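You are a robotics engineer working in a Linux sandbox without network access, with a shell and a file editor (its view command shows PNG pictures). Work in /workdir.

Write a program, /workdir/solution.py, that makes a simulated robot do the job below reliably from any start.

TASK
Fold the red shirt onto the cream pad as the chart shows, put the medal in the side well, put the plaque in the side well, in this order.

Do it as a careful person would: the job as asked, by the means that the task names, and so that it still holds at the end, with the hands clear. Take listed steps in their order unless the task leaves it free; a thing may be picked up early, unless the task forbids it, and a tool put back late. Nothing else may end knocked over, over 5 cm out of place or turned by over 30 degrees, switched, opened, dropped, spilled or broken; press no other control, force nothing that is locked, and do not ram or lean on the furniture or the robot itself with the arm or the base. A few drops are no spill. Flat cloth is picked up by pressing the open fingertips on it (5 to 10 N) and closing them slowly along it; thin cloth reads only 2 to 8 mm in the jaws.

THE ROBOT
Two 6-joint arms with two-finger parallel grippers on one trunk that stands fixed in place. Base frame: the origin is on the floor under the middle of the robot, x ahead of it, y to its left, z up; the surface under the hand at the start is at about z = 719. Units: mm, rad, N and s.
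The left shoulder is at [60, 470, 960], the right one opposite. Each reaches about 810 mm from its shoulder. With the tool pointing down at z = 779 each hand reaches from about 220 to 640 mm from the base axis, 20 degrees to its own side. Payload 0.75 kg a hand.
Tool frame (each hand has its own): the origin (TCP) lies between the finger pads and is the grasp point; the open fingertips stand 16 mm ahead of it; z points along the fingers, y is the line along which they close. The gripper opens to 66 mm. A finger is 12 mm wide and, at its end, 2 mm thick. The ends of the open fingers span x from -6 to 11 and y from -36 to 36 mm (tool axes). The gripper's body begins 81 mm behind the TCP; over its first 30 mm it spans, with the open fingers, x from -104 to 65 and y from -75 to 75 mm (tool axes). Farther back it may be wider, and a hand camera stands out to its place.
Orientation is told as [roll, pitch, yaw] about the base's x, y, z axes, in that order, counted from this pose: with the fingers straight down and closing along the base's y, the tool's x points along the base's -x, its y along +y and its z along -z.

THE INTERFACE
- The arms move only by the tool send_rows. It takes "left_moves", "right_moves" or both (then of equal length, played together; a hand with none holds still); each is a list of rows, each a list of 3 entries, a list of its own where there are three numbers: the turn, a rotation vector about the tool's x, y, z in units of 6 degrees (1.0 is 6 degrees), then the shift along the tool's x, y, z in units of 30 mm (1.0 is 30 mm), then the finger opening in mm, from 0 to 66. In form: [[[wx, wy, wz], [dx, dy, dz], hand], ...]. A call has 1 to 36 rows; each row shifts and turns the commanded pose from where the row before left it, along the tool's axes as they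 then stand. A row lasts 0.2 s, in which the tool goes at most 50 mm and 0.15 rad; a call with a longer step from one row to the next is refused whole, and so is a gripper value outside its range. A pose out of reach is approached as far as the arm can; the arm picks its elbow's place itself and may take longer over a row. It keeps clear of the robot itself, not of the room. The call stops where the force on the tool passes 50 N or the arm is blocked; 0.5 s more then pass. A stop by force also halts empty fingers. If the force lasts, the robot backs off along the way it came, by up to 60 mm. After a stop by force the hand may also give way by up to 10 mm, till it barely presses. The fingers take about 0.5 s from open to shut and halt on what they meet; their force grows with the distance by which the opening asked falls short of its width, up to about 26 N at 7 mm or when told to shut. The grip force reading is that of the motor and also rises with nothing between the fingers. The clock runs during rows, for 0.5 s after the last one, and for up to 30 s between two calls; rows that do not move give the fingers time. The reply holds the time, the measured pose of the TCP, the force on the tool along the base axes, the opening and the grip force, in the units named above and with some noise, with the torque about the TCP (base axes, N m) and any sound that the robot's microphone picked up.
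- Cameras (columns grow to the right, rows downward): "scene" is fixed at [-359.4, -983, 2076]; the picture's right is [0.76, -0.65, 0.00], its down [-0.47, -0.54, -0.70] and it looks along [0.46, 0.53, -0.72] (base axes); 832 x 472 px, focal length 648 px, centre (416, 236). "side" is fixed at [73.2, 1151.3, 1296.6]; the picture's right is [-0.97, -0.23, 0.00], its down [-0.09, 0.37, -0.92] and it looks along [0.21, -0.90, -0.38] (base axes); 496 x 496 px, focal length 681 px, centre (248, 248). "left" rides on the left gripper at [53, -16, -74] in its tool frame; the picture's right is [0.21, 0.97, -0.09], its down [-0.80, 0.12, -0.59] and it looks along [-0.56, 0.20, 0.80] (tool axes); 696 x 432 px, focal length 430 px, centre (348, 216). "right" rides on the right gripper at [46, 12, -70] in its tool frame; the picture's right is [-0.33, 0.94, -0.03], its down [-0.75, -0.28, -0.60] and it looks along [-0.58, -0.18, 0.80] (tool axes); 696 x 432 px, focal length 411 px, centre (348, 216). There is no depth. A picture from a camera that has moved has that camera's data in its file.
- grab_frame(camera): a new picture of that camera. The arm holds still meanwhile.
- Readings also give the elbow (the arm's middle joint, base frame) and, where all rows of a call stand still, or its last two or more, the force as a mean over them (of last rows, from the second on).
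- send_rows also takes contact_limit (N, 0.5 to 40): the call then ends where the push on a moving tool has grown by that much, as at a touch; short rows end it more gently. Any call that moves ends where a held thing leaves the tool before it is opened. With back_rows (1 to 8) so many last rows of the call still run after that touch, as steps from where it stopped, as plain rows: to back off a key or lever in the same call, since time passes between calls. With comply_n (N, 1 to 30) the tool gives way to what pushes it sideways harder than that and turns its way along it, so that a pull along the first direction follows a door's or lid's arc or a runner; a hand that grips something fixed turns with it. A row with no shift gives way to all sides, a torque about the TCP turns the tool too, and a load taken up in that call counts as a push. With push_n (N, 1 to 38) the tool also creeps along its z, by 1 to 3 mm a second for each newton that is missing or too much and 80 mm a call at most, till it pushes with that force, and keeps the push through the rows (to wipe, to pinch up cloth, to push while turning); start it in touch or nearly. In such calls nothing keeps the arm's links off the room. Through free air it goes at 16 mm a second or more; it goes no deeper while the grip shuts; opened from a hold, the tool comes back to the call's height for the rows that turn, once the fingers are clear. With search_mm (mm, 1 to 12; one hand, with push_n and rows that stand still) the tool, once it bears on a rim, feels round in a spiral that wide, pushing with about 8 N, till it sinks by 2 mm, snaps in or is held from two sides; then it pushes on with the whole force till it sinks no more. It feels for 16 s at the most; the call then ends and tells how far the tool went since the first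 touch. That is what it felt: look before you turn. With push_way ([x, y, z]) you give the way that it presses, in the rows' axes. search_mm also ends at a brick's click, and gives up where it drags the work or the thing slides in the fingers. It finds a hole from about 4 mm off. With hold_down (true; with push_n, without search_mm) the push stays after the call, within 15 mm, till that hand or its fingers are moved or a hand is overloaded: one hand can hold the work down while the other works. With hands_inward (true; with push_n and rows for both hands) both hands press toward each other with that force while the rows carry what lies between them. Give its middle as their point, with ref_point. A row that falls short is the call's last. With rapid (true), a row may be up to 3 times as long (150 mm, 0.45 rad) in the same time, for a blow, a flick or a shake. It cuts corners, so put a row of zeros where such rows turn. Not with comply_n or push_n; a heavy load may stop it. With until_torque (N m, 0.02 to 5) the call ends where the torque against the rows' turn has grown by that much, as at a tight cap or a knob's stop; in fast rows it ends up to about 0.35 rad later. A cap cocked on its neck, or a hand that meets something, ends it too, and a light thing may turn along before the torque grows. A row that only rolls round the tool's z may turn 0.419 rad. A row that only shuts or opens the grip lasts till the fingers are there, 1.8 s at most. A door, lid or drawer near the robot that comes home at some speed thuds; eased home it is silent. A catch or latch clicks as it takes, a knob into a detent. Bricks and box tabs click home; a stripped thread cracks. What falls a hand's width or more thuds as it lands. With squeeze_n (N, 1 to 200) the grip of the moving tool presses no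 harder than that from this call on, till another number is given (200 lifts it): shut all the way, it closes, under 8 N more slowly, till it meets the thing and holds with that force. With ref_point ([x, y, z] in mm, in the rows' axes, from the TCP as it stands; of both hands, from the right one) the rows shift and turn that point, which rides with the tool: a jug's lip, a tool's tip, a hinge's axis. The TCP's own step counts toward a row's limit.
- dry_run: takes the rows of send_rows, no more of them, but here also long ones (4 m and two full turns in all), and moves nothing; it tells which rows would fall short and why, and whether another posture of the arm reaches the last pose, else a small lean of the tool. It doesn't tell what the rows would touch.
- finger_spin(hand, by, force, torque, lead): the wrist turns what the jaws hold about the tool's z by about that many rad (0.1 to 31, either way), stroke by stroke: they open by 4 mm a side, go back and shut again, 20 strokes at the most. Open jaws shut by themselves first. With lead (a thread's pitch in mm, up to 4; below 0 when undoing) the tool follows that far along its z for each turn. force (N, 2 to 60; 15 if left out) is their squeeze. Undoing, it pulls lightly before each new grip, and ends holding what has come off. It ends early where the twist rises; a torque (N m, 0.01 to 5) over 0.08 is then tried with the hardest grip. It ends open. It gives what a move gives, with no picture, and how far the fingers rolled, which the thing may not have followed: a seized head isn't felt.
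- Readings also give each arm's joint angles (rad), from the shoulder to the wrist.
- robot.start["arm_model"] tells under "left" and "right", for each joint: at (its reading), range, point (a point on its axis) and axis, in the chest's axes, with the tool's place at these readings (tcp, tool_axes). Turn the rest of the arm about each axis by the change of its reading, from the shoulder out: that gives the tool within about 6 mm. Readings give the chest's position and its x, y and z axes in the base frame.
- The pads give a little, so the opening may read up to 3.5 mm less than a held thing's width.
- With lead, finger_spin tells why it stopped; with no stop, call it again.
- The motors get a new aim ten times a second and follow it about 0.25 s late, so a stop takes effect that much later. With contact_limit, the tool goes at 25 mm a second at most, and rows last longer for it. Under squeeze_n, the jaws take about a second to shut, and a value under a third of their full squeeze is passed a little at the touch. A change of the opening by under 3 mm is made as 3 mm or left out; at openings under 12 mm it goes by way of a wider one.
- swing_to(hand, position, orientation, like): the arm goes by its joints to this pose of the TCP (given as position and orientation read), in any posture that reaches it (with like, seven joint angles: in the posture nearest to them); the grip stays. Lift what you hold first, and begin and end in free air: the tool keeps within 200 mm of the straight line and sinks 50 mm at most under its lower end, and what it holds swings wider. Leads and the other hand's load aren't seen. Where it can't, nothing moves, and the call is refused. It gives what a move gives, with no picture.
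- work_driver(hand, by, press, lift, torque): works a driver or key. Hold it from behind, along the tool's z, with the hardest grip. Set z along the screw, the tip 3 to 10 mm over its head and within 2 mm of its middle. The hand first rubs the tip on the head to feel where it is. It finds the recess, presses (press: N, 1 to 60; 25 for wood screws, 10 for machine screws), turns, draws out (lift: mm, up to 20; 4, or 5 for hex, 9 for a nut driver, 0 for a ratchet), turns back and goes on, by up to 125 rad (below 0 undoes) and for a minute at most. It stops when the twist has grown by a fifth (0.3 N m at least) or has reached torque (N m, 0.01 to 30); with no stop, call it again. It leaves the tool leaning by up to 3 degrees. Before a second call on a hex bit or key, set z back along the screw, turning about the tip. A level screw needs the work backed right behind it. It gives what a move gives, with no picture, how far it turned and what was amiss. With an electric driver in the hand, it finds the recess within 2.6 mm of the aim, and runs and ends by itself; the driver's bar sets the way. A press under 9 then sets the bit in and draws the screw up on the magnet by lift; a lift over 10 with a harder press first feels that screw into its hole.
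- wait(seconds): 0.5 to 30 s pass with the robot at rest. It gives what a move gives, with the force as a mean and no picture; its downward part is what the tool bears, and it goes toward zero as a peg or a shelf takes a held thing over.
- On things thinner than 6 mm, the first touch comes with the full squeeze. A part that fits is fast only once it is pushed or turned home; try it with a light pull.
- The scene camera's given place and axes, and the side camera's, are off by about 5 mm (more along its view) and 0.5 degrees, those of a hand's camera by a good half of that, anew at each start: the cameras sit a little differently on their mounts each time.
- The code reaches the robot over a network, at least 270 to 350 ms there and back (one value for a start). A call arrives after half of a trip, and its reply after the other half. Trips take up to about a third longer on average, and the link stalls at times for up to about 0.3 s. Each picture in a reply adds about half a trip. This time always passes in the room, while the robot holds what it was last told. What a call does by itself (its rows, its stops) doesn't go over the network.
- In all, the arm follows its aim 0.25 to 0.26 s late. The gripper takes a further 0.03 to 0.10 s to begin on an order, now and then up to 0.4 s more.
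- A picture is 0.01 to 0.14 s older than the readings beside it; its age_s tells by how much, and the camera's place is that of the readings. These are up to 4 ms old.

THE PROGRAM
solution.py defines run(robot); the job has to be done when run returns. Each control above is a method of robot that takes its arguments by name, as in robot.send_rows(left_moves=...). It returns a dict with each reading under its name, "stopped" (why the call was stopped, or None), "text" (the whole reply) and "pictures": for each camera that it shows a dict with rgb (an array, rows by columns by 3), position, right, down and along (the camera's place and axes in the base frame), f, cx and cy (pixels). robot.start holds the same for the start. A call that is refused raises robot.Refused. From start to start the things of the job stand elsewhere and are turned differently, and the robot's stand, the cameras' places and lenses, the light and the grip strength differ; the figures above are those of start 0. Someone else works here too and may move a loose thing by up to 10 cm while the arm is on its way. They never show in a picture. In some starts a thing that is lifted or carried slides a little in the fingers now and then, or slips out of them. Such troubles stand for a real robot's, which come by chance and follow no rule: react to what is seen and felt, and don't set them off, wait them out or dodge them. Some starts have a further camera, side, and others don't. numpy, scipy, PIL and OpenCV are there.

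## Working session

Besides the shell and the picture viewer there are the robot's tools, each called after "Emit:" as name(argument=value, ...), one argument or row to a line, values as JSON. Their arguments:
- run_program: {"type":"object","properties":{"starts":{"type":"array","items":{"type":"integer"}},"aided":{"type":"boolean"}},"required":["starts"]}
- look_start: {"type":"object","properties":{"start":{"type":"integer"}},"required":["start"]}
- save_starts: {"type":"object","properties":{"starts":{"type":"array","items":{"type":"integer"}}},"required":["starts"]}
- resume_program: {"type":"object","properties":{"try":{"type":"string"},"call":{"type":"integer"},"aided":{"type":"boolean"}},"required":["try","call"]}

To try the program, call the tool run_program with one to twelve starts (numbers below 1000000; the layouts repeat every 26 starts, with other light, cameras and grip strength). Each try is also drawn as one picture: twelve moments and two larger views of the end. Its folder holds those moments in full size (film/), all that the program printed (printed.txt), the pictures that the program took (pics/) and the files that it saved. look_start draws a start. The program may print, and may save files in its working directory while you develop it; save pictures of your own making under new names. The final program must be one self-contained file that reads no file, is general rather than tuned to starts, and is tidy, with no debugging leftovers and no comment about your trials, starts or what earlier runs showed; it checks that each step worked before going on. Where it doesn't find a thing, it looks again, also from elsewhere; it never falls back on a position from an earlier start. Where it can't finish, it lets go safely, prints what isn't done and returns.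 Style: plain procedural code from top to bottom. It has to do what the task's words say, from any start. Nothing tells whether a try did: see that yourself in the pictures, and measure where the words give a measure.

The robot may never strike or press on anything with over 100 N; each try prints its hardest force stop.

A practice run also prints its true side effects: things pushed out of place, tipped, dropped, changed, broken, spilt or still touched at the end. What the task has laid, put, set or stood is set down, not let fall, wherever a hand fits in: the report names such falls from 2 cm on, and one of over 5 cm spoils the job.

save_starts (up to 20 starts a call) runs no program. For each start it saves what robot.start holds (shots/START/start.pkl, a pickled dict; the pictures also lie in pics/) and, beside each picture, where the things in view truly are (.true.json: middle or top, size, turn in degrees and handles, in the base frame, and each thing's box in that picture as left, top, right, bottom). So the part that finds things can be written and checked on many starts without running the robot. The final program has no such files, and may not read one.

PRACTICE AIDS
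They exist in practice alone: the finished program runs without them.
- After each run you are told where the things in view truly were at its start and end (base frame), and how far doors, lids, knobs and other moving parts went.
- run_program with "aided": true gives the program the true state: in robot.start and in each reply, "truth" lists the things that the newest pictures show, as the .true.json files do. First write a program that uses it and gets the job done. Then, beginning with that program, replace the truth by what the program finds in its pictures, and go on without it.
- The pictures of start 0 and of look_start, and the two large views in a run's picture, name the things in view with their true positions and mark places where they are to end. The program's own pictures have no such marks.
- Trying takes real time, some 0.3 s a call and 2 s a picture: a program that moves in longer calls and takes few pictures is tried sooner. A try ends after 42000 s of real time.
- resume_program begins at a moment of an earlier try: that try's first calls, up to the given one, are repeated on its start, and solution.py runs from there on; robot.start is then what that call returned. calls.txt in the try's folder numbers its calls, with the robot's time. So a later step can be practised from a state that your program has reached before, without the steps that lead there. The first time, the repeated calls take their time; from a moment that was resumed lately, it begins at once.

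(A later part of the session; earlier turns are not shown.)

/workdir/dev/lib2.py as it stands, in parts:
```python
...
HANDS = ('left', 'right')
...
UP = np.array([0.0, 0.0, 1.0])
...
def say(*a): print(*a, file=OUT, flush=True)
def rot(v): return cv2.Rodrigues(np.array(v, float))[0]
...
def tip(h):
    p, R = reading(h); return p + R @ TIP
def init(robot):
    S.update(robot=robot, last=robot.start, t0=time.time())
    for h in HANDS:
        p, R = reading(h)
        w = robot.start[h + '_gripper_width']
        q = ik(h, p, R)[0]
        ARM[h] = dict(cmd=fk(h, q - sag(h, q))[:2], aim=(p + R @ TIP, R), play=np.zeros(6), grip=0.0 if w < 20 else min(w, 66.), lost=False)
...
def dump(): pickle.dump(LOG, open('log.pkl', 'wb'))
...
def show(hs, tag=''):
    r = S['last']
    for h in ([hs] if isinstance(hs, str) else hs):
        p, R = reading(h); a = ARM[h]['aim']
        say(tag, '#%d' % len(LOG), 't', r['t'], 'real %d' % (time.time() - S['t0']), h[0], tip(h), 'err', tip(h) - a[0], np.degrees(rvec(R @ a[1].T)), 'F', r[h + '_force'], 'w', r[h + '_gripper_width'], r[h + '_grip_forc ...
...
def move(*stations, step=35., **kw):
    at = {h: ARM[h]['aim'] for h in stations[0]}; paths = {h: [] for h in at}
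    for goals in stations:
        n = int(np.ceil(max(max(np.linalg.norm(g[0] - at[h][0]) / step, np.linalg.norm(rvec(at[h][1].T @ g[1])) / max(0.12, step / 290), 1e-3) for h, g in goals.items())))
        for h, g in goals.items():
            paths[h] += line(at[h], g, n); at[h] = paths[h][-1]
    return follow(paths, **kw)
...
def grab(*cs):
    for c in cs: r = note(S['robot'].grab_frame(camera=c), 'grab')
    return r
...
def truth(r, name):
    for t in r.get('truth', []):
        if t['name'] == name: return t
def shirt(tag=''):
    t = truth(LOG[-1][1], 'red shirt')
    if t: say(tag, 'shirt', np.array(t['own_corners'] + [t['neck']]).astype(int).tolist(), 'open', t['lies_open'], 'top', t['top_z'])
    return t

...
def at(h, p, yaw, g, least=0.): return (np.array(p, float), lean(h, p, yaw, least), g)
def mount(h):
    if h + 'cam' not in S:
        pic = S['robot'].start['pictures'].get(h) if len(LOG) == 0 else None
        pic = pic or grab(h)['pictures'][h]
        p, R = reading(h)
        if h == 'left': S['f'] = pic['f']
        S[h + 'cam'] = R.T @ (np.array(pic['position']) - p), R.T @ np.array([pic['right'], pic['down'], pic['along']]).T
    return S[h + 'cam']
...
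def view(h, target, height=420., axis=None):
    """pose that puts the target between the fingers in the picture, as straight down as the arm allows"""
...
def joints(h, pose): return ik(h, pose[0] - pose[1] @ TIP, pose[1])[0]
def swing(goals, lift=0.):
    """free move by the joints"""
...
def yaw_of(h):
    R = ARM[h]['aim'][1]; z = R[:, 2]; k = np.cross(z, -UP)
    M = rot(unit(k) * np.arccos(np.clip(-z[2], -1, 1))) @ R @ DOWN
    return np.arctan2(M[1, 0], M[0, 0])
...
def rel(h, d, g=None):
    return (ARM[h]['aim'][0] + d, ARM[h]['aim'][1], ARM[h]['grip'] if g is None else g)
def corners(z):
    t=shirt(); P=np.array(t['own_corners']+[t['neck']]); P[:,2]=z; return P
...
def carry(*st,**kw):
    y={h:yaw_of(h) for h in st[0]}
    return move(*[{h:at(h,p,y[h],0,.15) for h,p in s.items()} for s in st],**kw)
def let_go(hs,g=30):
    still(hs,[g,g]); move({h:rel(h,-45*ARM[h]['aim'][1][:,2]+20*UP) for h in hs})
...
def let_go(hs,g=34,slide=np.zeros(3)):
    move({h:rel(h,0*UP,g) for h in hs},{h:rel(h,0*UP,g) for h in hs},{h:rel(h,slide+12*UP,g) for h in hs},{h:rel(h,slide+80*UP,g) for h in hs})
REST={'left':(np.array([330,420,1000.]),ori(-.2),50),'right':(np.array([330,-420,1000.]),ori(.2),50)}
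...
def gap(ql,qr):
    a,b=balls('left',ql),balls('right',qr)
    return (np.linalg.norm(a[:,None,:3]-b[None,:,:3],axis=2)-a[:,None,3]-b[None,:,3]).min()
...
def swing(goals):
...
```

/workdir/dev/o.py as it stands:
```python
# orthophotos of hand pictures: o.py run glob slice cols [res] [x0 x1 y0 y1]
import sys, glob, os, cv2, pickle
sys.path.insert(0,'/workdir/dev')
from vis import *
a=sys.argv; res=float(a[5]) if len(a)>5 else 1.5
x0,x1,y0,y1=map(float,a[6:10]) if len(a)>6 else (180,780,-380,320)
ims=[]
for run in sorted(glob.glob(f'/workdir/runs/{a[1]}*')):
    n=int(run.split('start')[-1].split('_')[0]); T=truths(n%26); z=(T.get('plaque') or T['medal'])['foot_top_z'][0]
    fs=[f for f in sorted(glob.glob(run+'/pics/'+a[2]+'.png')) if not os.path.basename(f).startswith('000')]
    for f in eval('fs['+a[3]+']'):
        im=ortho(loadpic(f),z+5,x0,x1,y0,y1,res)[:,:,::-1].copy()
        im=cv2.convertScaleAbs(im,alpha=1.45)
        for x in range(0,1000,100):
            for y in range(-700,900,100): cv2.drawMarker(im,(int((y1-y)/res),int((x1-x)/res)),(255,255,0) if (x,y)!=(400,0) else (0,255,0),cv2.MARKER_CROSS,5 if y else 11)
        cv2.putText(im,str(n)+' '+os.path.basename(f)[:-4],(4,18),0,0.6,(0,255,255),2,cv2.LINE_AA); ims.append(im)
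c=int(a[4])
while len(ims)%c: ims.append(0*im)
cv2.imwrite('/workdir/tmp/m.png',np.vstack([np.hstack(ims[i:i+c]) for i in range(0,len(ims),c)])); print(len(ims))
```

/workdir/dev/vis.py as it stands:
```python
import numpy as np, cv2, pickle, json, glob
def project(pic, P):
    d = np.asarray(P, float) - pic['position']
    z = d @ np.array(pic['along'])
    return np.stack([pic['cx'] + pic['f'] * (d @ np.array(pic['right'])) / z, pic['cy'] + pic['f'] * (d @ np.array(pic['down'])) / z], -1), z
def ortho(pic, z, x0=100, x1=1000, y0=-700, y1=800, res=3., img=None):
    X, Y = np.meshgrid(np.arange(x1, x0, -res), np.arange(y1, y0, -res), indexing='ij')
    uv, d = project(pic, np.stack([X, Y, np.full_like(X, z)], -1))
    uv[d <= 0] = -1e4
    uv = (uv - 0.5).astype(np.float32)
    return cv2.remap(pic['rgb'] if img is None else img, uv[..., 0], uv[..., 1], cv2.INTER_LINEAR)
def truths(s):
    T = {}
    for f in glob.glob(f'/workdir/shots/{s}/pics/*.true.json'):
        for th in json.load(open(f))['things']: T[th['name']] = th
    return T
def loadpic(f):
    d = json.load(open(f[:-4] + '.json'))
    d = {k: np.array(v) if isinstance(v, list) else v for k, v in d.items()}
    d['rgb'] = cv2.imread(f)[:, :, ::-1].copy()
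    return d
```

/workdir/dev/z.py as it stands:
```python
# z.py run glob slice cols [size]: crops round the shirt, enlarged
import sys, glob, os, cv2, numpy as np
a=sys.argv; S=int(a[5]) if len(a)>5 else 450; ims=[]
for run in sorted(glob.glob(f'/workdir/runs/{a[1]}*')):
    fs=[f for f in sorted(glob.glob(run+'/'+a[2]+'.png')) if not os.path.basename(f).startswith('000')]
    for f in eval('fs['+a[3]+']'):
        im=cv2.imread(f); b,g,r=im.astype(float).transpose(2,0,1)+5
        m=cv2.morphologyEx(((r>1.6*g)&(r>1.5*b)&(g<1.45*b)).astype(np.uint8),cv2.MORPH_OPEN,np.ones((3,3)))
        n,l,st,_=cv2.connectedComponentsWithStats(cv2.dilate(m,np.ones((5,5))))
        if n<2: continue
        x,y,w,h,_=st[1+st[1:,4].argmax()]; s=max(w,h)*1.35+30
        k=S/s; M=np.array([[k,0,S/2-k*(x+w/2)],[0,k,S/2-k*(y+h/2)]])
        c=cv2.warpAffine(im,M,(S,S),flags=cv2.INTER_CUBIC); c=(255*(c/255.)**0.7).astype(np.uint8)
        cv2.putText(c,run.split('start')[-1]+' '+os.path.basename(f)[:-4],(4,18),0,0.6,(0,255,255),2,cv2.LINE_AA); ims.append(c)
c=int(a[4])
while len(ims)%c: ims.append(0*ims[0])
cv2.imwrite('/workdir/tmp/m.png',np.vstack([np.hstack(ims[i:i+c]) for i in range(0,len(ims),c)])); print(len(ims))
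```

```bash
cd /workdir; cut -c1-220 runs/030_start8/out.txt | head -50; python3 dev/z.py '030_start8' 'pics/*' '1:' 3 450
```

```text
 #2 t 149.8 real 25 l [624.7  92.7 742.3] err [ 2.7 -1.3 -1.7] [-0.1  0.4 -0.3] F [1.3, -1.2, 2.1] w 2.7 28.9 
 #2 t 149.8 real 25 r [625.9 -54.3 740.9] err [-2.1 -2.3 -3.1] [-0.4  0.5  0. ] F [0.1, -0.5, 1.5] w 3.1 29.1 
 shirt [[652, 59, 738], [653, -9, 739], [554, -25, 733], [575, 31, 739], [605, 18, 756]] open 0.25 top 774.0
 shirt [[651, 60, 733], [653, -7, 735], [551, -24, 733], [572, 32, 738], [641, 25, 765]] open 0.25 top 790.0
6
```

View /workdir/tmp/m.png

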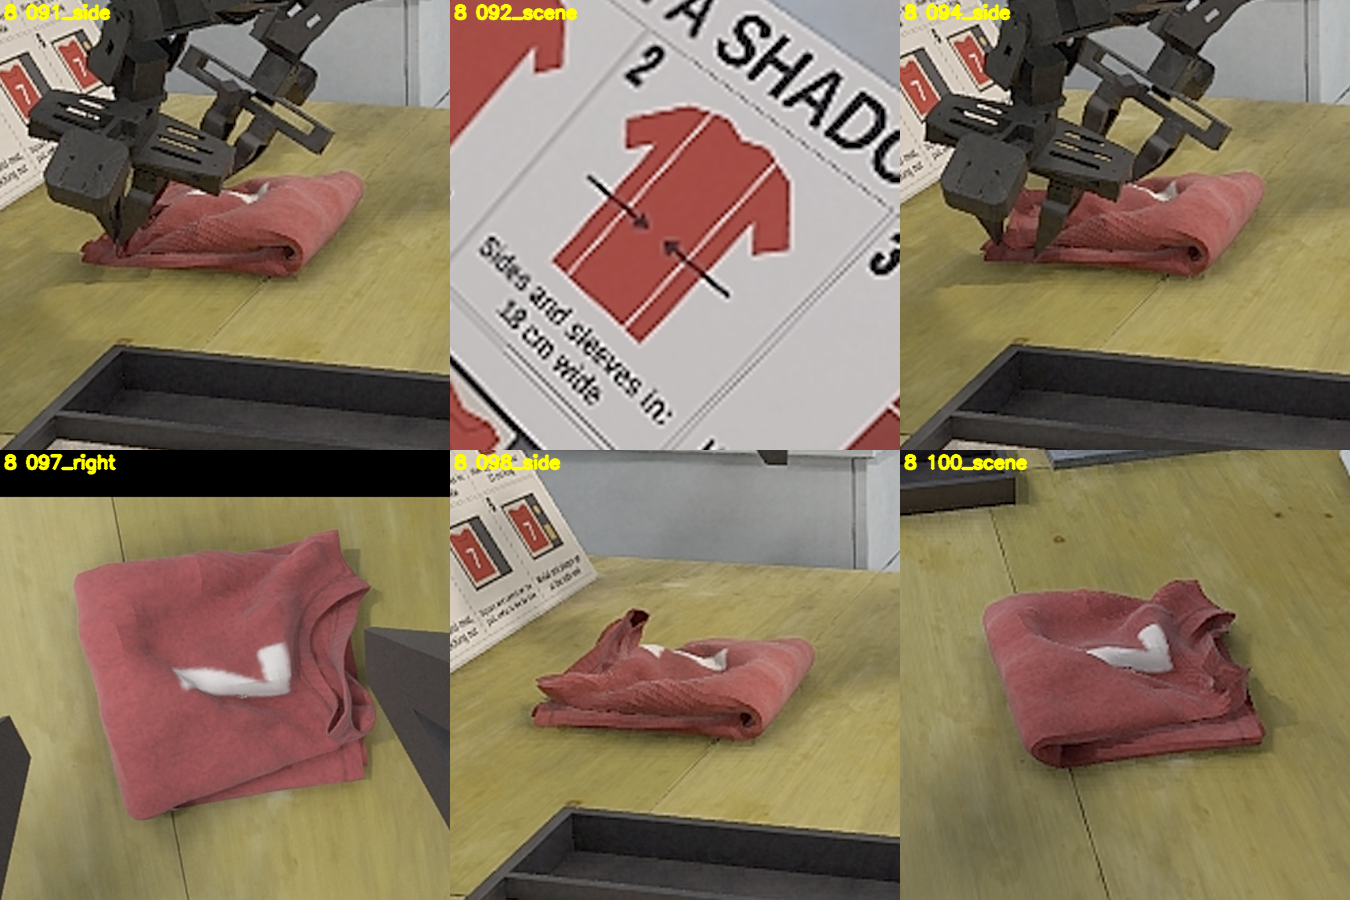

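```bash
cd /workdir && cat > dev/f8.py <<'E'
def run_(robot):
    init(robot); mount('right'); z=724
    def P(x,h,w): return {'left':np.array([x,94+w,z+h]),'right':np.array([x+6,-52-w,z+h])}
    carry(P(540,60,4),P(590,35,8),P(615,22,8)); show(HANDS); shirt(); grab('side')
    move({h:rel(h,0*UP,24) for h in HANDS},{h:rel(h,0*UP,24) for h in HANDS})
    y={h:yaw_of(h) for h in HANDS}
    move(*[{h:at(h,p,y[h],24,.15) for h,p in s.items()} for s in (P(635,18,4),P(675,15,4),P(680,80,4))])
    swing({'right':view('right',[540,20,z],420),'left':REST['left']}); grab('right','side','scene'); shirt()
    dump()
E
cat dev/lib2.py dev/f8.py > solution.py
```

```text
(no output)
```

Emit:
resume_program(
  try="029_start8",
  call=64,
  aided=true,
)

```text
start 8: the program ran to its end; ended at 154 s after 5 calls; force stops 0; side effects: shirt is still touched; picture: runs/031_start8/film.png
truly, at the start (base frame, mm): red shirt middle [399.0, -20.0, 746.0], its own corners (two of the hem, then the upper outer ends) [[344.0, -24.0, 727.0], [405.0, -16.0, 726.0], [408.0, -90.0, 726.0], [400.0, 103.0, 726.0]], the middle of its top edge [455.0, -4.0, 726.0], 22% lying open; medal middle [324.0, -254.0, 735.0], turned -107.0 degrees; side well top [395.0, 351.0, 730.0], turned -89.0 degrees; plaque middle [437.0, -257.0, 733.0], turned -157.0 degrees; shadow box middle [392.0, 461.0, 740.0], turned -89.0 degrees
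truly, at the end (base frame, mm): red shirt middle [596.0, 23.0, 739.0], its own corners (two of the hem, then the upper outer ends) [[705.0, 55.0, 740.0], [704.0, 0.0, 741.0], [590.0, -16.0, 734.0], [595.0, 35.0, 742.0]], the middle of its top edge [685.0, 25.0, 734.0], 25% lying open; medal middle [287.0, -383.0, 735.0], turned -106.0 degrees; plaque middle [371.0, -395.0, 733.0], turned -155.0 degrees; folding chart middle [900.0, -146.0, 857.0], turned -86.0 degrees; picture frame middle [914.0, 248.0, 831.0], turned -98.0 degrees; white frame pane middle [917.0, 248.0, 828.0], turned -98.0 degrees; white frame backing board middle [919.0, 248.0, 828.0], turned -98.0 degrees; two pickups picture middle [919.0, 247.0, 836.0], its own corners [[887.0, 338.0, 735.0], [863.0, 169.0, 734.0], [944.0, 159.0, 938.0], [965.0, 325.0, 936.0]], 43% lying open; white frame strut middle [956.0, 242.0, 787.0], turned to 38.4 degrees (shut 0.0, open 38.0); spotted backing board middle [679.0, 522.0, 729.0], turned 93.0 degrees; large picture frame middle [679.0, 522.0, 732.0], turned 93.0 degrees; grey frame glass middle [679.0, 522.0, 731.0], turned 93.0 degrees; shadow box middle [392.0, 461.0, 740.0], turned -89.0 degrees
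truly, parts that move: white frame strut turns from 0 (shut) to 38 (open) degrees: 38.4 at the start, 38.4 to 38.4 on the way, 38.4 at the end
aborted
```

```bash
cd /workdir; cut -c1-220 runs/031_start8/out.txt | head -50; python3 dev/z.py '031_start8' 'pics/*' '1:' 4 450
```

```text
 #2 t 150.0 real 28 l [614.2  97.8 739.8] err [-0.8 -4.2 -6.2] [-0.   0.5 -0.8] F [0.3, -1.3, 2.3] w 2.7 28.9 
 #2 t 150.0 real 28 r [617.2 -57.5 745.6] err [-3.8  2.5 -0.4] [-0.1  0.2  0.5] F [1.8, 1.6, 0.3] w 3.1 29.1 
 shirt [[668, 68, 740], [672, -8, 745], [559, -22, 736], [561, 31, 740], [598, 19, 756]] open 0.26 top 770.0
NO LEAN right [681 -56 739]
UNREACHABLE right [667.7 -56.  740. ] -0.02465501136303838
UNREACHABLE right [681. -56. 739.] -0.0819556244541284
UNREACHABLE right [683.5 -56.  771.5] -0.0035258984737507326
ABORT #5 t 153.7 real 64 l [662.3  95.3 736.4] err [-17.7  -2.7 -67.6] [-0.8 -0.4 -0.6] F [4.9, -2.8, -0.2] w 23.7 0.0 {'right hand out of reach, approached as far as the arm can': 'row 4 (row 4: joint 2 at its end (1 is
ABORT #5 t 153.7 real 64 r [662.  -52.9 743.4] err [-24.    3.1 -60.6] [-2.   3.9  0.6] F [-3.6, -2.5, 3.8] w 23.9 0.0 {'right hand out of reach, approached as far as the arm can': 'row 4 (row 4: joint 2 at its end (1 is
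{'right hand out of reach, approached as far as the arm can': 'row 4 (row 4: joint 2 at its end (1 is at the shoulder); short by 4.0 mm and 0.0 rad)'}
4
```

View /workdir/tmp/m.png

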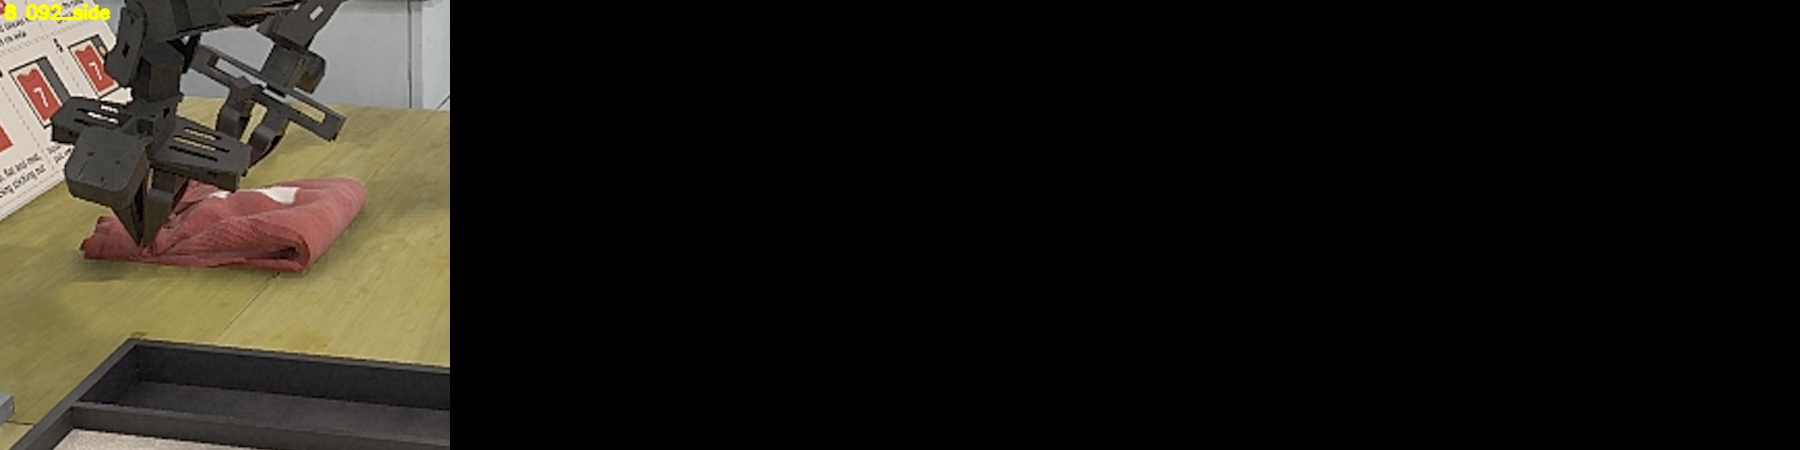

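```bash
cd /workdir && head -32 runs/020_start8/calls.txt | tr '\n' ';'; echo; head -22 runs/020_start8/out.txt | cut -c1-150; cat dev/ba4.py; ls runs/006_start8 runs/006_start8/pics
```

```text
1 2.1 s send_rows;2 3.6 s send_rows;3 5.5 s send_rows;4 7.6 s send_rows;5 9.7 s send_rows;6 10.8 s send_rows;7 13.4 s send_rows;8 14.9 s send_rows;9 16.8 s send_rows;10 19.1 s send_rows;11 21.1 s send_rows;12 22.2 s send_rows;13 24.3 s send_rows;14 26.1 s send_rows;15 28.2 s send_rows;16 31.4 s send_rows;17 34.4 s send_rows;18 36.3 s send_rows;19 39.0 s send_rows;20 47.1 s send_rows;21 49.2 s send_rows;22 51.4 s send_rows;23 53.4 s send_rows;24 59.9 s send_rows;25 63.2 s send_rows;26 65.2 s send_rows;27 69.1 s send_rows;28 69.5 s grab_frame;29 70.0 s grab_frame;30 72.2 s send_rows;31 74.3 s send_rows;32 80.6 s send_rows;
touch #14 t 26.1 real 20 l [392.5  95.7 725.4] err [-1.4  1.7  2.2] [ 0.5  0.3 -0.2] F [-4.2, 5.6, 9.7] w 49.4 0.1 
pinch #15 t 28.2 real 31 l [402.4  96.8 724.8] err [8.5 2.8 3.9] [-0.5 -0.7  0.5] F [1.2, 0.8, 5.3] w 3.1 29.0 
 shirt [[328, 133, 726], [403, 115, 726], [443, -39, 738], [400, 243, 1017], [478, 192, 788]] open 0.32 top 1034.0
touch #18 t 36.3 real 83 r [420.3 -19.  731.3] err [-2.8  4.8  8.1] [ 0.5 -0.1  0.5] F [-4.1, -3.9, 9.6] w 39.9 0.6 
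pinch #19 t 39.0 real 104 r [420.1 -21.2 731.5] err [-3.1  2.6  4.7] [ 0.2 -0.2  0.6] F [-0.2, 1.7, 2.6] w 3.4 29.0 
 #20 t 47.1 real 178 l [286.6 111.8 739. ] err [-1.6  1.4 -1. ] [ 0.5 -0.  -0.1] F [0.0, 0.2, 0.7] w 2.9 28.8 
 #20 t 47.1 real 178 r [ 480.  -289.7  739.9] err [-1.8  0.7 -0.1] [-0.2  0.2  0.6] F [1.8, 1.9, -1.8] w 3.4 29.7 
 shirt [[612, 168, 726], [720, -111, 736], [509, -296, 737], [292, 120, 731], [495, -39, 731]] open 0.7 top 760.0
touch #23 t 53.4 real 195 l [411.4  27.3 730.9] err [ 1.3 -3.7  5.5] [-0.5 -0.2 -0.1] F [-3.7, 3.6, 8.0] w 30.0 0.6 
touch #23 t 53.4 real 195 r [ 509.9 -140.4  735.1] err [3.8 4.3 9.7] [ 0.6 -0.5  0.2] F [-4.3, -3.4, 9.6] w 30.4 0.4 
pinch #24 t 59.9 real 268 l [412.7  26.9 731.3] err [ 2.6 -4.2  4.8] [-0.8 -0.5  0.2] F [-0.9, -0.3, 2.8] w 3.6 29.3 
pinch #24 t 59.9 real 268 r [ 510.1 -140.6  736.2] err [4.  4.1 5.6] [ 0.6 -0.5  0.3] F [3.0, 2.0, 0.8] w 4.0 10.3 
 shirt [[612, 168, 726], [721, -111, 736], [452, -320, 737], [272, 113, 738], [286, -139, 726]] open 0.95 top 750.0
frame [666.6  25.9 725. ] 1.9707363147104375 [array([152.1,  -5. ]), array([-147.3,    3.2]), array([-235. ,  332.4]), array([233.9, 329.6]), array([ 
touch #31 t 74.3 real 318 r [279.8 102.3 731.2] err [-3.8  3.9  7.7] [ 0.7 -0.4  0.2] F [-1.3, -5.2, 4.9] w 35.7 0.0 
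touch #31 t 74.3 real 318 l [603.7 151.6 729.7] err [ 2.6 -1.   5.6] [-0.3 -0.7  0.3] F [-0.2, 0.3, 3.2] w 35.7 0.1 
pinch #32 t 80.6 real 359 r [279.4 102.7 732.1] err [-4.3  4.3  5.4] [ 0.6 -0.1  0.2] F [1.4, 4.8, 0.6] w 3.6 9.1 
pinch #32 t 80.6 real 359 l [603.9 151.4 729.9] err [ 2.7 -1.1  4.7] [-0.3 -0.8  0.4] F [0.9, 0.5, 3.8] w 2.1 28.8 
 #33 t 85.6 real 385 l [ 550.1  125.2 1143.4] err [ 0.1  1.2 -1.6] [-0.   0.3  0.2] F [0.0, 0.8, -1.3] w 1.9 28.7 
 #33 t 85.6 real 385 r [ 550.7 -177.4 1229.1] err [ 0.7  3.6 -2.9] [-0.2  0.1 -0. ] F [-4.3, -2.1, -3.9] w 3.6 9.6 
 shirt [[555, 132, 1136], [543, 127, 846], [597, -190, 771], [551, -174, 1222], [617, -227, 1014]] open 0.16 top 1233.0
 shirt [[266, 135, 770], [541, 135, 736], [627, -194, 738], [229, -182, 861], [385, -273, 726]] open 0.88 top 872.0
import sys
src=open('dev/ba2.py').read(); exec(src[:src.index('def f(x)')])
x0=pickle.load(open(f'tmp/bax{s}.pkl','rb'))
keep=np.linalg.norm(resid(x0[:,:3]/57.3,x0[:,3:],z).reshape(-1,2),axis=1)<2.5
M=M[keep];I=I[keep];J=J[keep]
def basis(p,parts):
    h=p['name']; tp,tR=p['pose']; ax,pts=joints(h,p['q'])
    Jm=np.vstack([ax.T/57.3,np.cross(ax,tp-pts).T/57.3]); cols=[]; sig=[]
    cols+=list(Jm.T); sig+=[1,1.5,1,3,3,3]
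    cols+=[np.r_[tR[:,k]/57.3,0,0,0] for k in range(2)]+[np.r_[0,0,0,tR[:,k]] for k in range(3)]; sig+=[.3]*2+[3]*3
    if 'w' in parts: cols+=list(np.eye(6)[3:]); sig+=[10]*3
    coms=[(pts[1]+pts[2])/2,(pts[2]+pts[3])/2,pts[3]+tR[:,2]*80]; ms=[.8,.75,1.0]
    tau=np.array([sum(m*np.cross(c-pts[k],[0,0,-9.81e-3])@ax[k] for c,m in list(zip(coms,ms))[min(max(k-1,0),2):]) for k in range(6)])
    if 'g' in parts: cols+=[Jm[:,k]*tau[k] for k in (1,2,3,4)]; sig+=[.2,.3,3,3]
    return np.array(cols).T,np.array(sig,float)
for parts in ['','w','wg']:
    B=[basis(p,parts) for p in pics[:-1]]; m=len(B[0][1]); sig=np.r_[B[0][1],B[0][1],.4,.4,.4,5,5,5,0.5]
    A=np.zeros((n,6,2*m+7))
    for i,p in enumerate(pics[:-1]):
        o=0 if p['name']=='left' else m; A[i,:,o:o+m]=B[i][0]
    A[-1,:,2*m:2*m+6]=np.diag([1/57.3]*3+[1]*3)
    def g(x): y=A@x; return resid(y[:,:3],y[:,3:],z+x[-1])
    x=least_squares(lambda x:np.r_[rob(g(x))/2,x/sig],np.zeros(2*m+7)).x
    print(parts,'res',np.percentile(abs(g(x)),[50,90]),'dz',x[-1].round(1))
    if parts!='wg': print('  L',x[:m]);print('  R',x[m:2*m]);print('  S',x[2*m:-1])
e=np.linalg.norm(g(x).reshape(-1,2),axis=1)
print(np.array([np.median(e[(I==i)|(J==i)]) for i in range(n)]).round(1))
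y=A@x; print('tcp err L',y[:20,3:].mean(0),y[:20,3:].std(0),'R',y[20:40,3:].mean(0),y[20:40,3:].std(0))
runs/006_start8:
calls.txt
film
film.png
log.pkl
pics
printed.txt
solution.py

runs/006_start8/pics:
000_left.json
000_left.png
000_right.json
000_right.png
000_scene.json
000_scene.png
000_side.json
000_side.png
004_left.json
004_left.png
006_left.json
006_left.png
008_left.json
008_left.png
011_left.json
011_left.png
013_left.json
013_left.png
015_scene.json
015_scene.png
017_left.json
017_left.png
020_left.json
020_left.png
022_left.json
022_left.png
024_left.json
024_left.png
027_left.json
027_left.png
028_scene.json
028_scene.png
030_left.json
030_left.png
033_left.json
033_left.png
035_left.json
035_left.png
038_left.json
038_left.png
040_left.json
040_left.png
041_scene.json
041_scene.png
043_left.json
043_left.png
046_left.json
046_left.png
048_left.json
048_left.png
051_left.json
051_left.png
053_left.json
053_left.png
054_scene.json
054_scene.png
058_right.json
058_right.png
060_right.json
060_right.png
063_right.json
063_right.png
065_right.json
065_right.png
068_right.json
068_right.png
069_scene.json
069_scene.png
071_right.json
071_right.png
073_right.json
073_right.png
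076_right.json
076_right.png
078_right.json
078_right.png
081_right.json
081_right.png
082_scene.json
082_scene.png
084_right.json
084_right.png
087_right.json
087_right.png
089_right.json
089_right.png
092_right.json
092_right.png
094_right.json
094_right.png
095_scene.json
095_scene.png
097_right.json
097_right.png
099_right.json
099_right.png
102_right.json
102_right.png
104_right.json
104_right.png
106_right.json
106_right.png
107_scene.json
107_scene.png
109_scene.json
109_scene.png
```

```bash
cd /workdir && cat > dev/f9.py <<'E'
def run_(robot):
    init(robot); mount('left'); mount('right'); z=truth(robot.start,'red shirt')['own_corners'][0][2]-2
    C,D,B,A,N=corners(z); a=.45; K=rot([0,0,np.pi/2+a])
    swing({'right':view('right',[480,-100,z],540),'left':REST['left']}); grab('right')
    def pose(dl,dr,v=25): return {'left':at('left',N+K@[0,-110,dl],a-np.pi/2,0,.5),'right':at('right',N+K@[0,v,dr],a,66,.0)}
    swing(pose(100,100)); say(gap(*[joints(h,pose(0,0)[h]) for h in HANDS]))
    move(pose(30,30),pose(8,10),pose(-1,2)); show(HANDS,'press')
    dl,dr=tip('left')[2]-z-4,tip('right')[2]-z-1
    move(pose(dl,dr,230),step=20); show(HANDS); shirt()
    move({h:rel(h,80*UP) for h in HANDS})
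    swing({'right':view('right',[480,-100,z],540),'left':REST['left']}); grab('right'); shirt()
    dump()
E
cat dev/lib2.py dev/f9.py > solution.py
```

```text
(no output)
```

Emit:
resume_program(
  try="020_start60",
  call=21,
  aided=true,
)

```text
start 60: the program ran to its end; ended at 71 s after 10 calls; force stops 0; side effects: none; picture: runs/032_start60/film.png
truly, at the start (base frame, mm): red shirt middle [399.0, -20.0, 746.0], its own corners (two of the hem, then the upper outer ends) [[344.0, -24.0, 727.0], [405.0, -16.0, 726.0], [408.0, -90.0, 726.0], [400.0, 103.0, 726.0]], the middle of its top edge [455.0, -4.0, 726.0], 22% lying open; medal middle [324.0, -254.0, 735.0], turned -107.0 degrees; side well top [395.0, 351.0, 730.0], turned -89.0 degrees; plaque middle [437.0, -257.0, 733.0], turned -157.0 degrees
truly, at the end (base frame, mm): red shirt middle [423.0, -85.0, 731.0], its own corners (two of the hem, then the upper outer ends) [[569.0, 140.0, 729.0], [671.0, -147.0, 737.0], [413.0, -329.0, 749.0], [248.0, 100.0, 737.0]], the middle of its top edge [342.0, -117.0, 748.0], 83% lying open; medal middle [288.0, -383.0, 735.0], turned -107.0 degrees; side well top [395.0, 351.0, 730.0], turned -89.0 degrees; plaque middle [373.0, -394.0, 733.0], turned -155.0 degrees; shadow box middle [392.0, 461.0, 740.0], turned -89.0 degrees; pad middle [391.0, 504.0, 738.0]
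truly, parts that move: white frame strut turns from 0 (shut) to 38 (open) degrees: 38.4 at the start, 38.4 to 38.4 on the way, 38.4 at the end
```

```bash
cd /workdir; cut -c1-220 runs/032_start60/out.txt | head -50; python3 dev/o.py 032_start60 '*right' '1:' 2 1 180 780 -400 250; cat dev/ba2.py; for s in 3 8 14 24; do python3 dev/ba4.py $s; done
```

```text
 shirt [[608, 178, 728], [731, -103, 737], [502, -297, 738], [291, 124, 735], [487, -40, 731]] open 0.72 top 756.0
swing 3.0 [['left', 'right']] -47.303612864213
-51.087416683433325
press #6 t 62.3 real 10 l [602.2  11.4 737.9] err [16.1  3.6 12.9] [-1.  -0.6  1. ] F [3.9, -0.6, 0.8] w 0.0 18.9 
press #6 t 62.3 real 10 r [461.2 -46.2 735.4] err [-3.3  4.7  7.4] [ 0.3 -0.   0.3] F [-3.2, -1.0, -1.0] w 65.9 0.0 
 #7 t 65.5 real 31 l [589.   -2.4 744.7] err [  2.9 -10.2  10.7] [-0.9 -0.5 -0.6] F [-4.5, 3.2, 1.3] w 0.0 18.9 
 #7 t 65.5 real 31 r [ 285.2 -139.2  742.6] err [5.3 0.8 8.2] [ 0.5 -0.5 -0.8] F [1.7, 1.6, -2.5] w 65.9 0.1 
 shirt [[570, 140, 730], [672, -147, 737], [408, -333, 748], [253, 104, 737], [325, -119, 758]] open 0.84 top 775.0
 shirt [[569, 140, 729], [671, -147, 737], [413, -329, 749], [248, 100, 737], [342, -117, 748]] open 0.83 top 777.0
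2
import sys
exec(open('dev/lib0.py').read())
from scipy.optimize import least_squares
np.set_printoptions(precision=2,suppress=True,linewidth=170)
s=int(sys.argv[1]); pics,M,z=pickle.load(open(f'tmp/ba{s}.pkl','rb'))
M=M[::3]
I=M[:,0].astype(int); J=M[:,1].astype(int); n=len(pics)
C=np.array([p['position'] for p in pics]); TCP=np.array([p['pose'][0] if 'pose' in p else p['position'] for p in pics])
def joints(h,q):
    s=SIDE[h]; o=np.array([60,-470*s,960.]); R=rot([0,0,s*q[0]])
    ax=[np.array([0,0,1.]),R[:,1],R[:,1]]; e=o+R@rot([0,q[1],0])@[60,0,300]; pts=[o,o,e]
    R=R@rot([0,q[1]+q[3],0]); w=e+300*R[:,2]; ax.append(R[:,2]); R=R@rot([0,0,s*q[4]]); ax.append(R[:,1]); R=R@rot([0,q[5],0]); ax.append(R[:,2]); pts+=[w,w,w]
    return np.array(ax),np.array(pts)
def resid(W,V,zz):
    R=Rot.from_rotvec(W).as_matrix(); c=TCP+V+np.einsum('nij,nj->ni',R,C-TCP)
    out=[]
    for K,d in((I,M[:,2:5]),(J,M[:,5:8])):
        d=np.einsum('nij,nj->ni',R[K],d); out.append((c[K]+d*((zz-c[K,2])/d[:,2])[:,None])[:,:2])
    return (out[0]-out[1]).ravel()
def rob(r): return r/(1+(r/1.)**2)**.25
def f(x):
    x=x.reshape(n,6); return np.r_[rob(resid(x[:,:3]/57.3,x[:,3:],z)),x[:,:3].ravel()/4,x[:,3:].ravel()/1.5]
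x=least_squares(f,np.zeros(6*n),max_nfev=15).x.reshape(n,6)
print('free',np.median(abs(resid(x[:,:3]/57.3,x[:,3:],z))))
for p,v in list(zip(pics,x))[:-1]:
    ax,pts=joints(p['name'],p['q'])
    Jm=np.vstack([ax.T,np.cross(ax,p['pose'][0]-pts).T/57.3])
    if len(sys.argv)>2: print(p['name'][0],p['q'][[0,1,3,4,5,6]],'w',v[:3],'tool',p['pose'][1].T@v[:3],'v',v[3:])
pickle.dump(x,open(f'tmp/bax{s}.pkl','wb'))
 res [1.56 4.43] dz 4.1
  L [ 1.09  0.11 -0.07 -4.93  0.35  3.62 -0.14 -0.62  3.57  2.08  5.12]
  R [-0.2   2.3  -1.75 -1.57  3.29  0.7  -0.24 -0.76  3.53 -2.12 -2.51]
  S [ 0.45  0.37 -0.03  3.04 -0.55 -4.54]
w res [0.72 3.39] dz 0.0
  L [  1.19  -2.51   0.62  -4.94   1.19   3.53  -0.06  -0.12   0.79   2.46  -0.75  -3.41   4.45 -29.41]
  R [ 0.11  3.78 -1.15 -1.39  2.09  1.03 -0.1  -0.35  2.76 -0.29 -2.48  1.33  3.71 16.05]
  S [ 0.23  0.41  0.    0.52 -2.04  2.92]
wg res [0.66 3.19] dz 0.0
[6.  0.7 3.  7.3 0.6 0.7 0.9 0.8 2.2 0.8 0.8 0.7 8.6 0.9 0.8 0.8 2.3 0.6 0.7 3.6 2.4 1.2 6.1 1.5 2.5 1.4 2.3 2.7 2.3 3.8 1.  2.  1.9 2.5 1.8 1.3 4.3 1.4 1.6 1.2 2.6]
tcp err L [-11.45   2.09 -10.89] [2.92 3.01 2.77] R [-0.07 -3.3  -5.81] [3.12 2.24 4.89]
 res [0.38 1.2 ] dz -0.7
  L [ 0.77  0.05 -0.27 -2.74  0.93  1.78 -0.29  0.26  1.54  2.71  3.67]
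  R [ 0.52  0.6  -0.55 -2.28  1.36 -1.04  0.32 -0.33 -5.31 -2.32  0.22]
  S [ 0.26  0.31  0.15 -1.9   2.38 -9.16]
w res [0.37 1.19] dz 0.1
  L [ 0.33  0.02 -0.26 -2.73  0.93  1.76 -0.3   0.26  1.52  2.68  3.79  7.91  0.56  0.8 ]
  R [ 0.15  0.63 -0.51 -2.27  1.29 -1.    0.32 -0.28 -5.48 -2.28  0.37  1.33 -0.56  1.86]
  S [ 0.26  0.35 -0.24 -2.31  0.   -7.78]
wg res [0.36 1.16] dz 0.1
[0.6 0.9 0.6 0.5 0.5 0.6 0.5 0.8 0.5 0.7 0.6 0.6 0.6 0.7 0.6 0.7 0.6 0.6 0.6 0.5 0.7 0.8 0.7 2.1 0.7 0.8 0.7 0.6 0.7 0.7 0.8 1.  0.8 0.8 0.7 0.7 0.7 1.  0.8 0.8 0.7]
tcp err L [ 1.52 -1.44 -0.33] [2.28 2.64 2.04] R [ 4.68 -5.02 -2.54] [4.55 4.12 3.21]
 res [0.49 3.19] dz 1.5
  L [ 0.87 -0.25  0.21 -1.49  2.22  4.54 -0.13  0.22 -0.32  0.48  0.67]
  R [-0.3   0.01 -0.29  1.78  1.24  2.54  0.26 -0.33  2.25  0.94 -5.9 ]
  S [-0.4  -0.41 -0.04  0.73 -0.87  1.76]
w res [0.52 3.01] dz -0.0
  L [ 0.45 -0.59  0.28 -1.51  2.26  4.49 -0.14  0.23 -0.36  0.35  0.89  1.5   3.56 -3.99]
  R [-0.51 -0.09 -0.17  1.81  1.09  2.62  0.28 -0.21  1.82  1.35 -5.61 -3.72  0.07 -0.61]
  S [-0.37 -0.39 -0.12  0.55 -0.91  1.71]
wg res [0.54 2.99] dz 0.0
[1.8 1.2 0.9 7.  2.2 2.2 0.9 1.2 2.  1.3 1.3 2.6 1.  2.2 7.2 1.5 0.9 1.1 5.4 1.2 0.5 0.5 0.9 0.5 0.6 0.6 0.5 0.7 0.7 0.5 0.5 0.4 0.6 0.6 0.5 0.4 0.5 0.9 0.8 0.5 0.7]
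tcp err L [-6.75  8.33 -1.79] [1.7  2.5  1.79] R [-8.03 -0.34  7.02] [2.6  1.85 2.07]
 res [0.33 1.13] dz 0.5
  L [-0.38  0.16 -0.28  0.46  0.53  3.02  0.17  0.39  1.41  2.69  3.08]
  R [-1.05 -0.27  0.32  2.46  0.81  1.77  0.38  0.05  1.06 -1.63 -1.8 ]
  S [ 0.09  0.28  0.08 -0.28  4.55 -3.58]
w res [0.33 1.13] dz 0.1
  L [-0.25 -0.02 -0.25  0.45  0.61  3.01  0.17  0.38  1.33  2.67  2.92  0.34 -3.98 -2.2 ]
  R [-0.89 -0.24  0.33  2.47  0.78  1.78  0.39  0.06  1.05 -1.58 -1.76  2.71 -4.31  0.07]
  S [ 0.04  0.28  0.22 -0.76  2.07 -4.59]
wg res [0.32 1.11] dz 0.0
[ 0.7  0.7  0.7  0.6  2.7  1.  11.2  0.8  0.6  0.7  0.6  0.5  0.8  0.7  0.6  0.7  0.6  1.   0.6  0.7  0.6  0.6  0.5  0.6  0.6  0.7  0.5  0.6  0.5  0.5  0.5  0.6  0.6
  0.6  0.6  0.6  0.6  0.6  0.6  0.5  0.8]
tcp err L [-2.03 -2.73 -3.17] [2.51 2.   0.89] R [-1.27 -7.04  2.54] [1.43 1.47 2.68]
```

View /workdir/tmp/m.png

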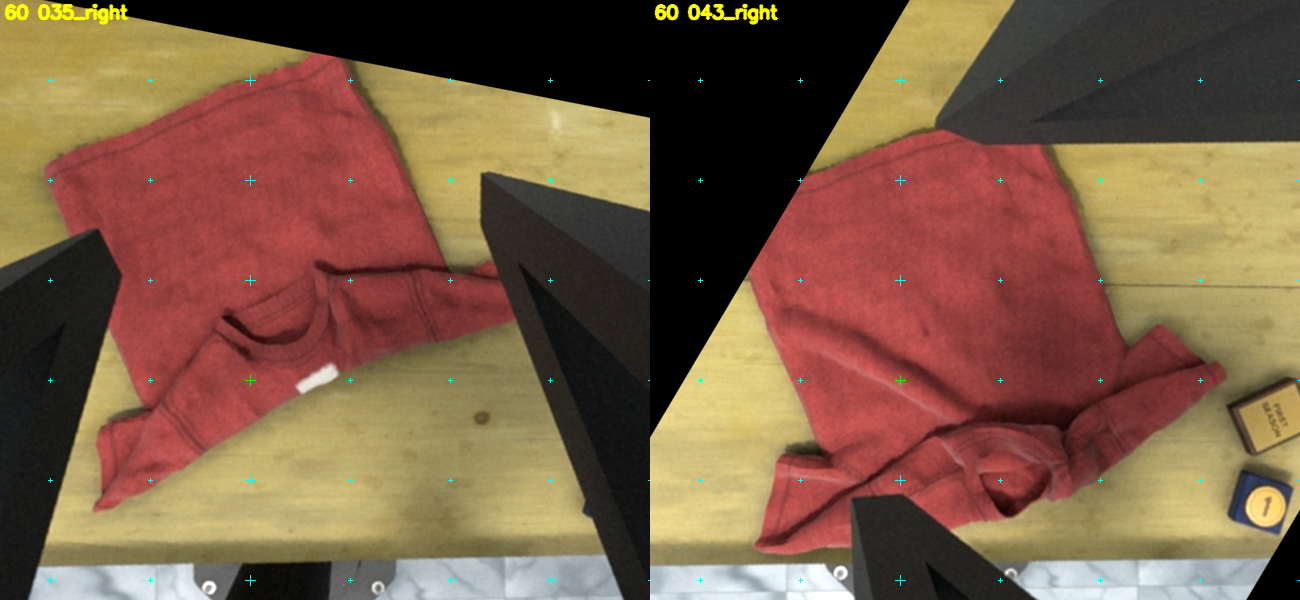

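```bash
cd /workdir && for r in runs/01[6-9]_* runs/020_*; do echo $r; grep -A2 'pinch #2[3-9]' $r/out.txt | head -3 | cut -c1-140; done; grep -n "N+K@\[1\|N+K@\[9\|N+K@\[8" runs/01[6-9]_start8/solution.py | cut -c1-220
```

```text
runs/016_start34
runs/016_start60
runs/016_start8
runs/017_start34
runs/017_start60
runs/017_start8
runs/018_start34
pinch #24 t 58.8 real 228 l [439.5  30.4 729.9] err [2.8 0.9 4.5] [-0.2 -0.2 -0.4] F [-1.6, 2.8, 2.4] w 0.0 16.3 
pinch #24 t 58.8 real 228 r [ 523.2 -139.8  731.2] err [  9.9 -10.9   5.1] [ 0.2 -0.5 -1.4] F [4.0, -1.1, 5.1] w 3.4 6.8 
 shirt [[612, 158, 734], [728, -111, 735], [473, -321, 730], [345, 122, 732], [421, -127, 747]] open 0.81 top 762.0
runs/018_start60
pinch #24 t 62.8 real 230 l [444.4  34.3 728.8] err [3.6 1.7 3.6] [-0.4 -0.3  0. ] F [-3.9, 4.6, 2.5] w 0.0 0.0 
pinch #24 t 62.8 real 230 r [ 526.7 -136.5  731.1] err [  9.4 -10.5   5.4] [-0.  -0.5 -1.1] F [1.1, -5.0, 5.5] w 5.1 4.6 
 shirt [[606, 175, 732], [735, -103, 737], [476, -321, 733], [385, 128, 730], [425, -131, 732]] open 0.82 top 758.0
runs/018_start8
pinch #24 t 60.7 real 259 l [445.7  31.5 730.5] err [3.  0.9 5.1] [-0.4 -0.2 -0.2] F [-2.5, 3.7, 2.8] w 0.0 22.6 
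pinch #24 t 60.7 real 259 r [ 529.9 -138.4  731.3] err [ 10.7 -10.5   5.3] [-0.1 -0.4 -1.2] F [1.4, -3.4, 4.4] w 4.0 6.5 
 shirt [[608, 161, 726], [730, -99, 736], [478, -328, 731], [390, 121, 729], [433, -138, 735]] open 0.81 top 757.0
runs/019_start34
pinch #24 t 62.9 real 246 l [424.6  48.8 729. ] err [ 1.7 -2.7  4.8] [-0.7 -0.3  0. ] F [-3.6, 1.4, 7.3] w 0.9 1.0 
pinch #24 t 62.9 real 246 r [ 525.8 -154.7  733.8] err [2.7 0.9 5.4] [ 0.5 -0.6 -0.1] F [4.4, 1.8, 1.8] w 2.8 7.9 
swing 3.0 [['left'], ['right']] 149.77868971101663
runs/019_start60
pinch #24 t 62.6 real 240 l [424.9  52.6 729.3] err [ 0.9 -2.9  4.9] [-0.6 -0.3 -0.2] F [-3.6, 2.5, 5.9] w 3.5 7.8 
pinch #24 t 62.6 real 240 r [ 525.4 -148.5  733.5] err [1.4 3.1 5.1] [ 0.4 -0.5  0.3] F [1.1, -0.4, 2.2] w 4.1 6.0 
swing 3.0 [['left'], ['right']] 145.25971122932373
runs/019_start8
pinch #24 t 60.4 real 241 l [423.2  47.  729.1] err [ 1.3 -3.5  4.8] [-0.6 -0.4 -0.3] F [-3.4, 1.9, 7.3] w 0.0 23.0 
pinch #24 t 60.4 real 241 r [ 524.6 -153.9  733.8] err [2.6 2.7 5.1] [ 0.3 -0.4  0.2] F [1.9, -0.1, 2.4] w 2.9 6.7 
swing 3.0 [['left'], ['right']] 193.0414331449917
runs/020_start34
pinch #24 t 62.2 real 237 l [417.4  26.5 731.3] err [ 3.3 -3.5  5.2] [-0.6 -0.6  0.1] F [-1.3, -0.1, 3.1] w 4.7 6.9 
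pinch #24 t 62.2 real 237 r [ 512.2 -143.4  735.8] err [2.2 2.3 5.3] [ 0.6 -0.6 -0.3] F [3.7, 1.8, 1.5] w 4.3 5.9 
 shirt [[606, 170, 727], [723, -107, 735], [450, -318, 734], [273, 113, 739], [286, -142, 726]] open 0.95 top 749.0
runs/020_start60
pinch #24 t 62.6 real 255 l [407.1  25.6 731.6] err [ 5.  -4.4  5.4] [-0.9 -0.8  0.1] F [0.7, -0.3, 2.2] w 3.8 5.0 
pinch #24 t 62.6 real 255 r [ 501.2 -142.3  735.7] err [3.1 3.4 5.4] [ 0.5 -0.6 -0.1] F [3.5, 0.6, 1.2] w 3.8 8.8 
UNREACHABLE right [ 354.9 -212.6  751. ] -0.2665288039538145
runs/020_start8
pinch #24 t 59.9 real 268 l [412.7  26.9 731.3] err [ 2.6 -4.2  4.8] [-0.8 -0.5  0.2] F [-0.9, -0.3, 2.8] w 3.6 29.3 
pinch #24 t 59.9 real 268 r [ 510.1 -140.6  736.2] err [4.  4.1 5.6] [ 0.6 -0.5  0.3] F [3.0, 2.0, 0.8] w 4.0 10.3 
 shirt [[612, 168, 726], [721, -111, 736], [452, -320, 737], [272, 113, 738], [286, -139, 726]] open 0.95 top 750.0
runs/018_start8/solution.py:236:    take({'left':flat('left',N+K@[88,20,0],a-np.pi/2,30),'right':flat('right',N+K@[-88,20,0],a+np.pi/2,30)})
runs/019_start8/solution.py:260:    take({'left':flat('left',N+K@[115,30,0],a-np.pi/2,30,least=.3),'right':flat('right',N+K@[-115,30,0],a+np.pi/2,30,least=.3)})
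```

```bash
cd /workdir && cat > dev/f10.py <<'E'
def run_(robot):
    init(robot); mount('left'); mount('right'); z=724; yc=-40
    def both(x,dz,w=450): return {'left':at('left',[x,yc+w/2,z+dz],-np.pi/2,0,.3),'right':at('right',[x,yc-w/2,z+dz],np.pi/2,0,.3)}
    move({'left':at('left',[400,220,z+330],-np.pi/2,0,.3),'right':at('right',[430,-110,z+280],np.pi/2,0,.3)},both(380,400),both(240,370)); shirt(); grab('side')
    move(both(260,300),both(500,125)); shirt(); grab('side')
    move(both(530,100),both(520,75)); shirt(); grab('side')
    move(both(490,35)); shirt(); grab('side')
    move(both(500,12),both(580,12)); shirt(); grab('side')
    let_go(['right']); swing({'right':view('right',[450,yc,z],540)}); grab('right','scene'); shirt()
    dump()
E
cat dev/lib2.py dev/f10.py > solution.py
```

```text
(no output)
```

Emit:
resume_program(
  try="020_start8",
  call=19,
  aided=true,
)

```text
start 8: the program ran to its end; ended at 61 s after 16 calls; force stops 0; side effects: shirt is still touched; picture: runs/033_start8/film.png
truly, at the start (base frame, mm): red shirt middle [399.0, -20.0, 746.0], its own corners (two of the hem, then the upper outer ends) [[344.0, -24.0, 727.0], [405.0, -16.0, 726.0], [408.0, -90.0, 726.0], [400.0, 103.0, 726.0]], the middle of its top edge [455.0, -4.0, 726.0], 22% lying open; medal middle [324.0, -254.0, 735.0], turned -107.0 degrees; side well top [395.0, 351.0, 730.0], turned -89.0 degrees; plaque middle [437.0, -257.0, 733.0], turned -157.0 degrees; shadow box middle [392.0, 461.0, 740.0], turned -89.0 degrees
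truly, at the end (base frame, mm): red shirt middle [474.0, -48.0, 733.0], its own corners (two of the hem, then the upper outer ends) [[260.0, 83.0, 726.0], [279.0, -191.0, 735.0], [599.0, -275.0, 726.0], [579.0, 195.0, 740.0]], the middle of its top edge [497.0, -40.0, 732.0], 75% lying open; medal middle [287.0, -383.0, 735.0], turned -106.0 degrees; side well top [395.0, 351.0, 730.0], turned -89.0 degrees; plaque middle [371.0, -395.0, 733.0], turned -155.0 degrees; shadow box middle [392.0, 461.0, 740.0], turned -89.0 degrees; spotted backing board middle [679.0, 522.0, 729.0], turned 93.0 degrees; large picture frame middle [679.0, 522.0, 732.0], turned 93.0 degrees; grey frame glass middle [679.0, 522.0, 731.0], turned 93.0 degrees; picture frame middle [914.0, 248.0, 831.0], turned -98.0 degrees; white frame pane middle [917.0, 248.0, 828.0], turned -98.0 degrees; white frame backing board middle [919.0, 248.0, 828.0], turned -98.0 degrees; two pickups picture middle [919.0, 247.0, 836.0], its own corners [[887.0, 338.0, 735.0], [863.0, 169.0, 734.0], [944.0, 159.0, 938.0], [965.0, 325.0, 936.0]], 43% lying open; pad middle [391.0, 504.0, 738.0]; white frame strut middle [956.0, 242.0, 787.0], turned to 38.4 degrees (shut 0.0, open 38.0)
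truly, parts that move: white frame strut turns from 0 (shut) to 38 (open) degrees: 38.4 at the start, 38.4 to 38.4 on the way, 38.4 at the end
```

```bash
cd /workdir; cut -c1-220 runs/033_start8/out.txt | head -50; python3 dev/z.py '033_start8' 'pics/*' '2:' 4 450; tail -4 runs/033_start8/calls.txt
```

```text
 shirt [[210, 84, 777], [233, -192, 788], [256, -286, 1078], [236, 195, 1099], [242, -40, 989]] open 0.17 top 1115.0
 shirt [[241, 78, 729], [262, -189, 732], [510, -281, 833], [496, 196, 852], [515, -36, 737]] open 0.66 top 868.0
 shirt [[244, 78, 731], [266, -190, 731], [532, -281, 784], [521, 197, 802], [489, -38, 727]] open 0.69 top 818.0
 shirt [[244, 78, 730], [266, -190, 731], [506, -282, 746], [490, 198, 763], [488, -38, 727]] open 0.67 top 779.0
 shirt [[260, 82, 728], [279, -191, 735], [596, -278, 728], [579, 195, 741], [497, -40, 732]] open 0.74 top 757.0
 shirt [[260, 83, 726], [279, -191, 735], [599, -275, 726], [579, 195, 740], [497, -40, 732]] open 0.75 top 756.0
8
32 57.3 s send_rows
33 59.8 s send_rows
34 60.1 s grab_frame
35 60.7 s grab_frame
```

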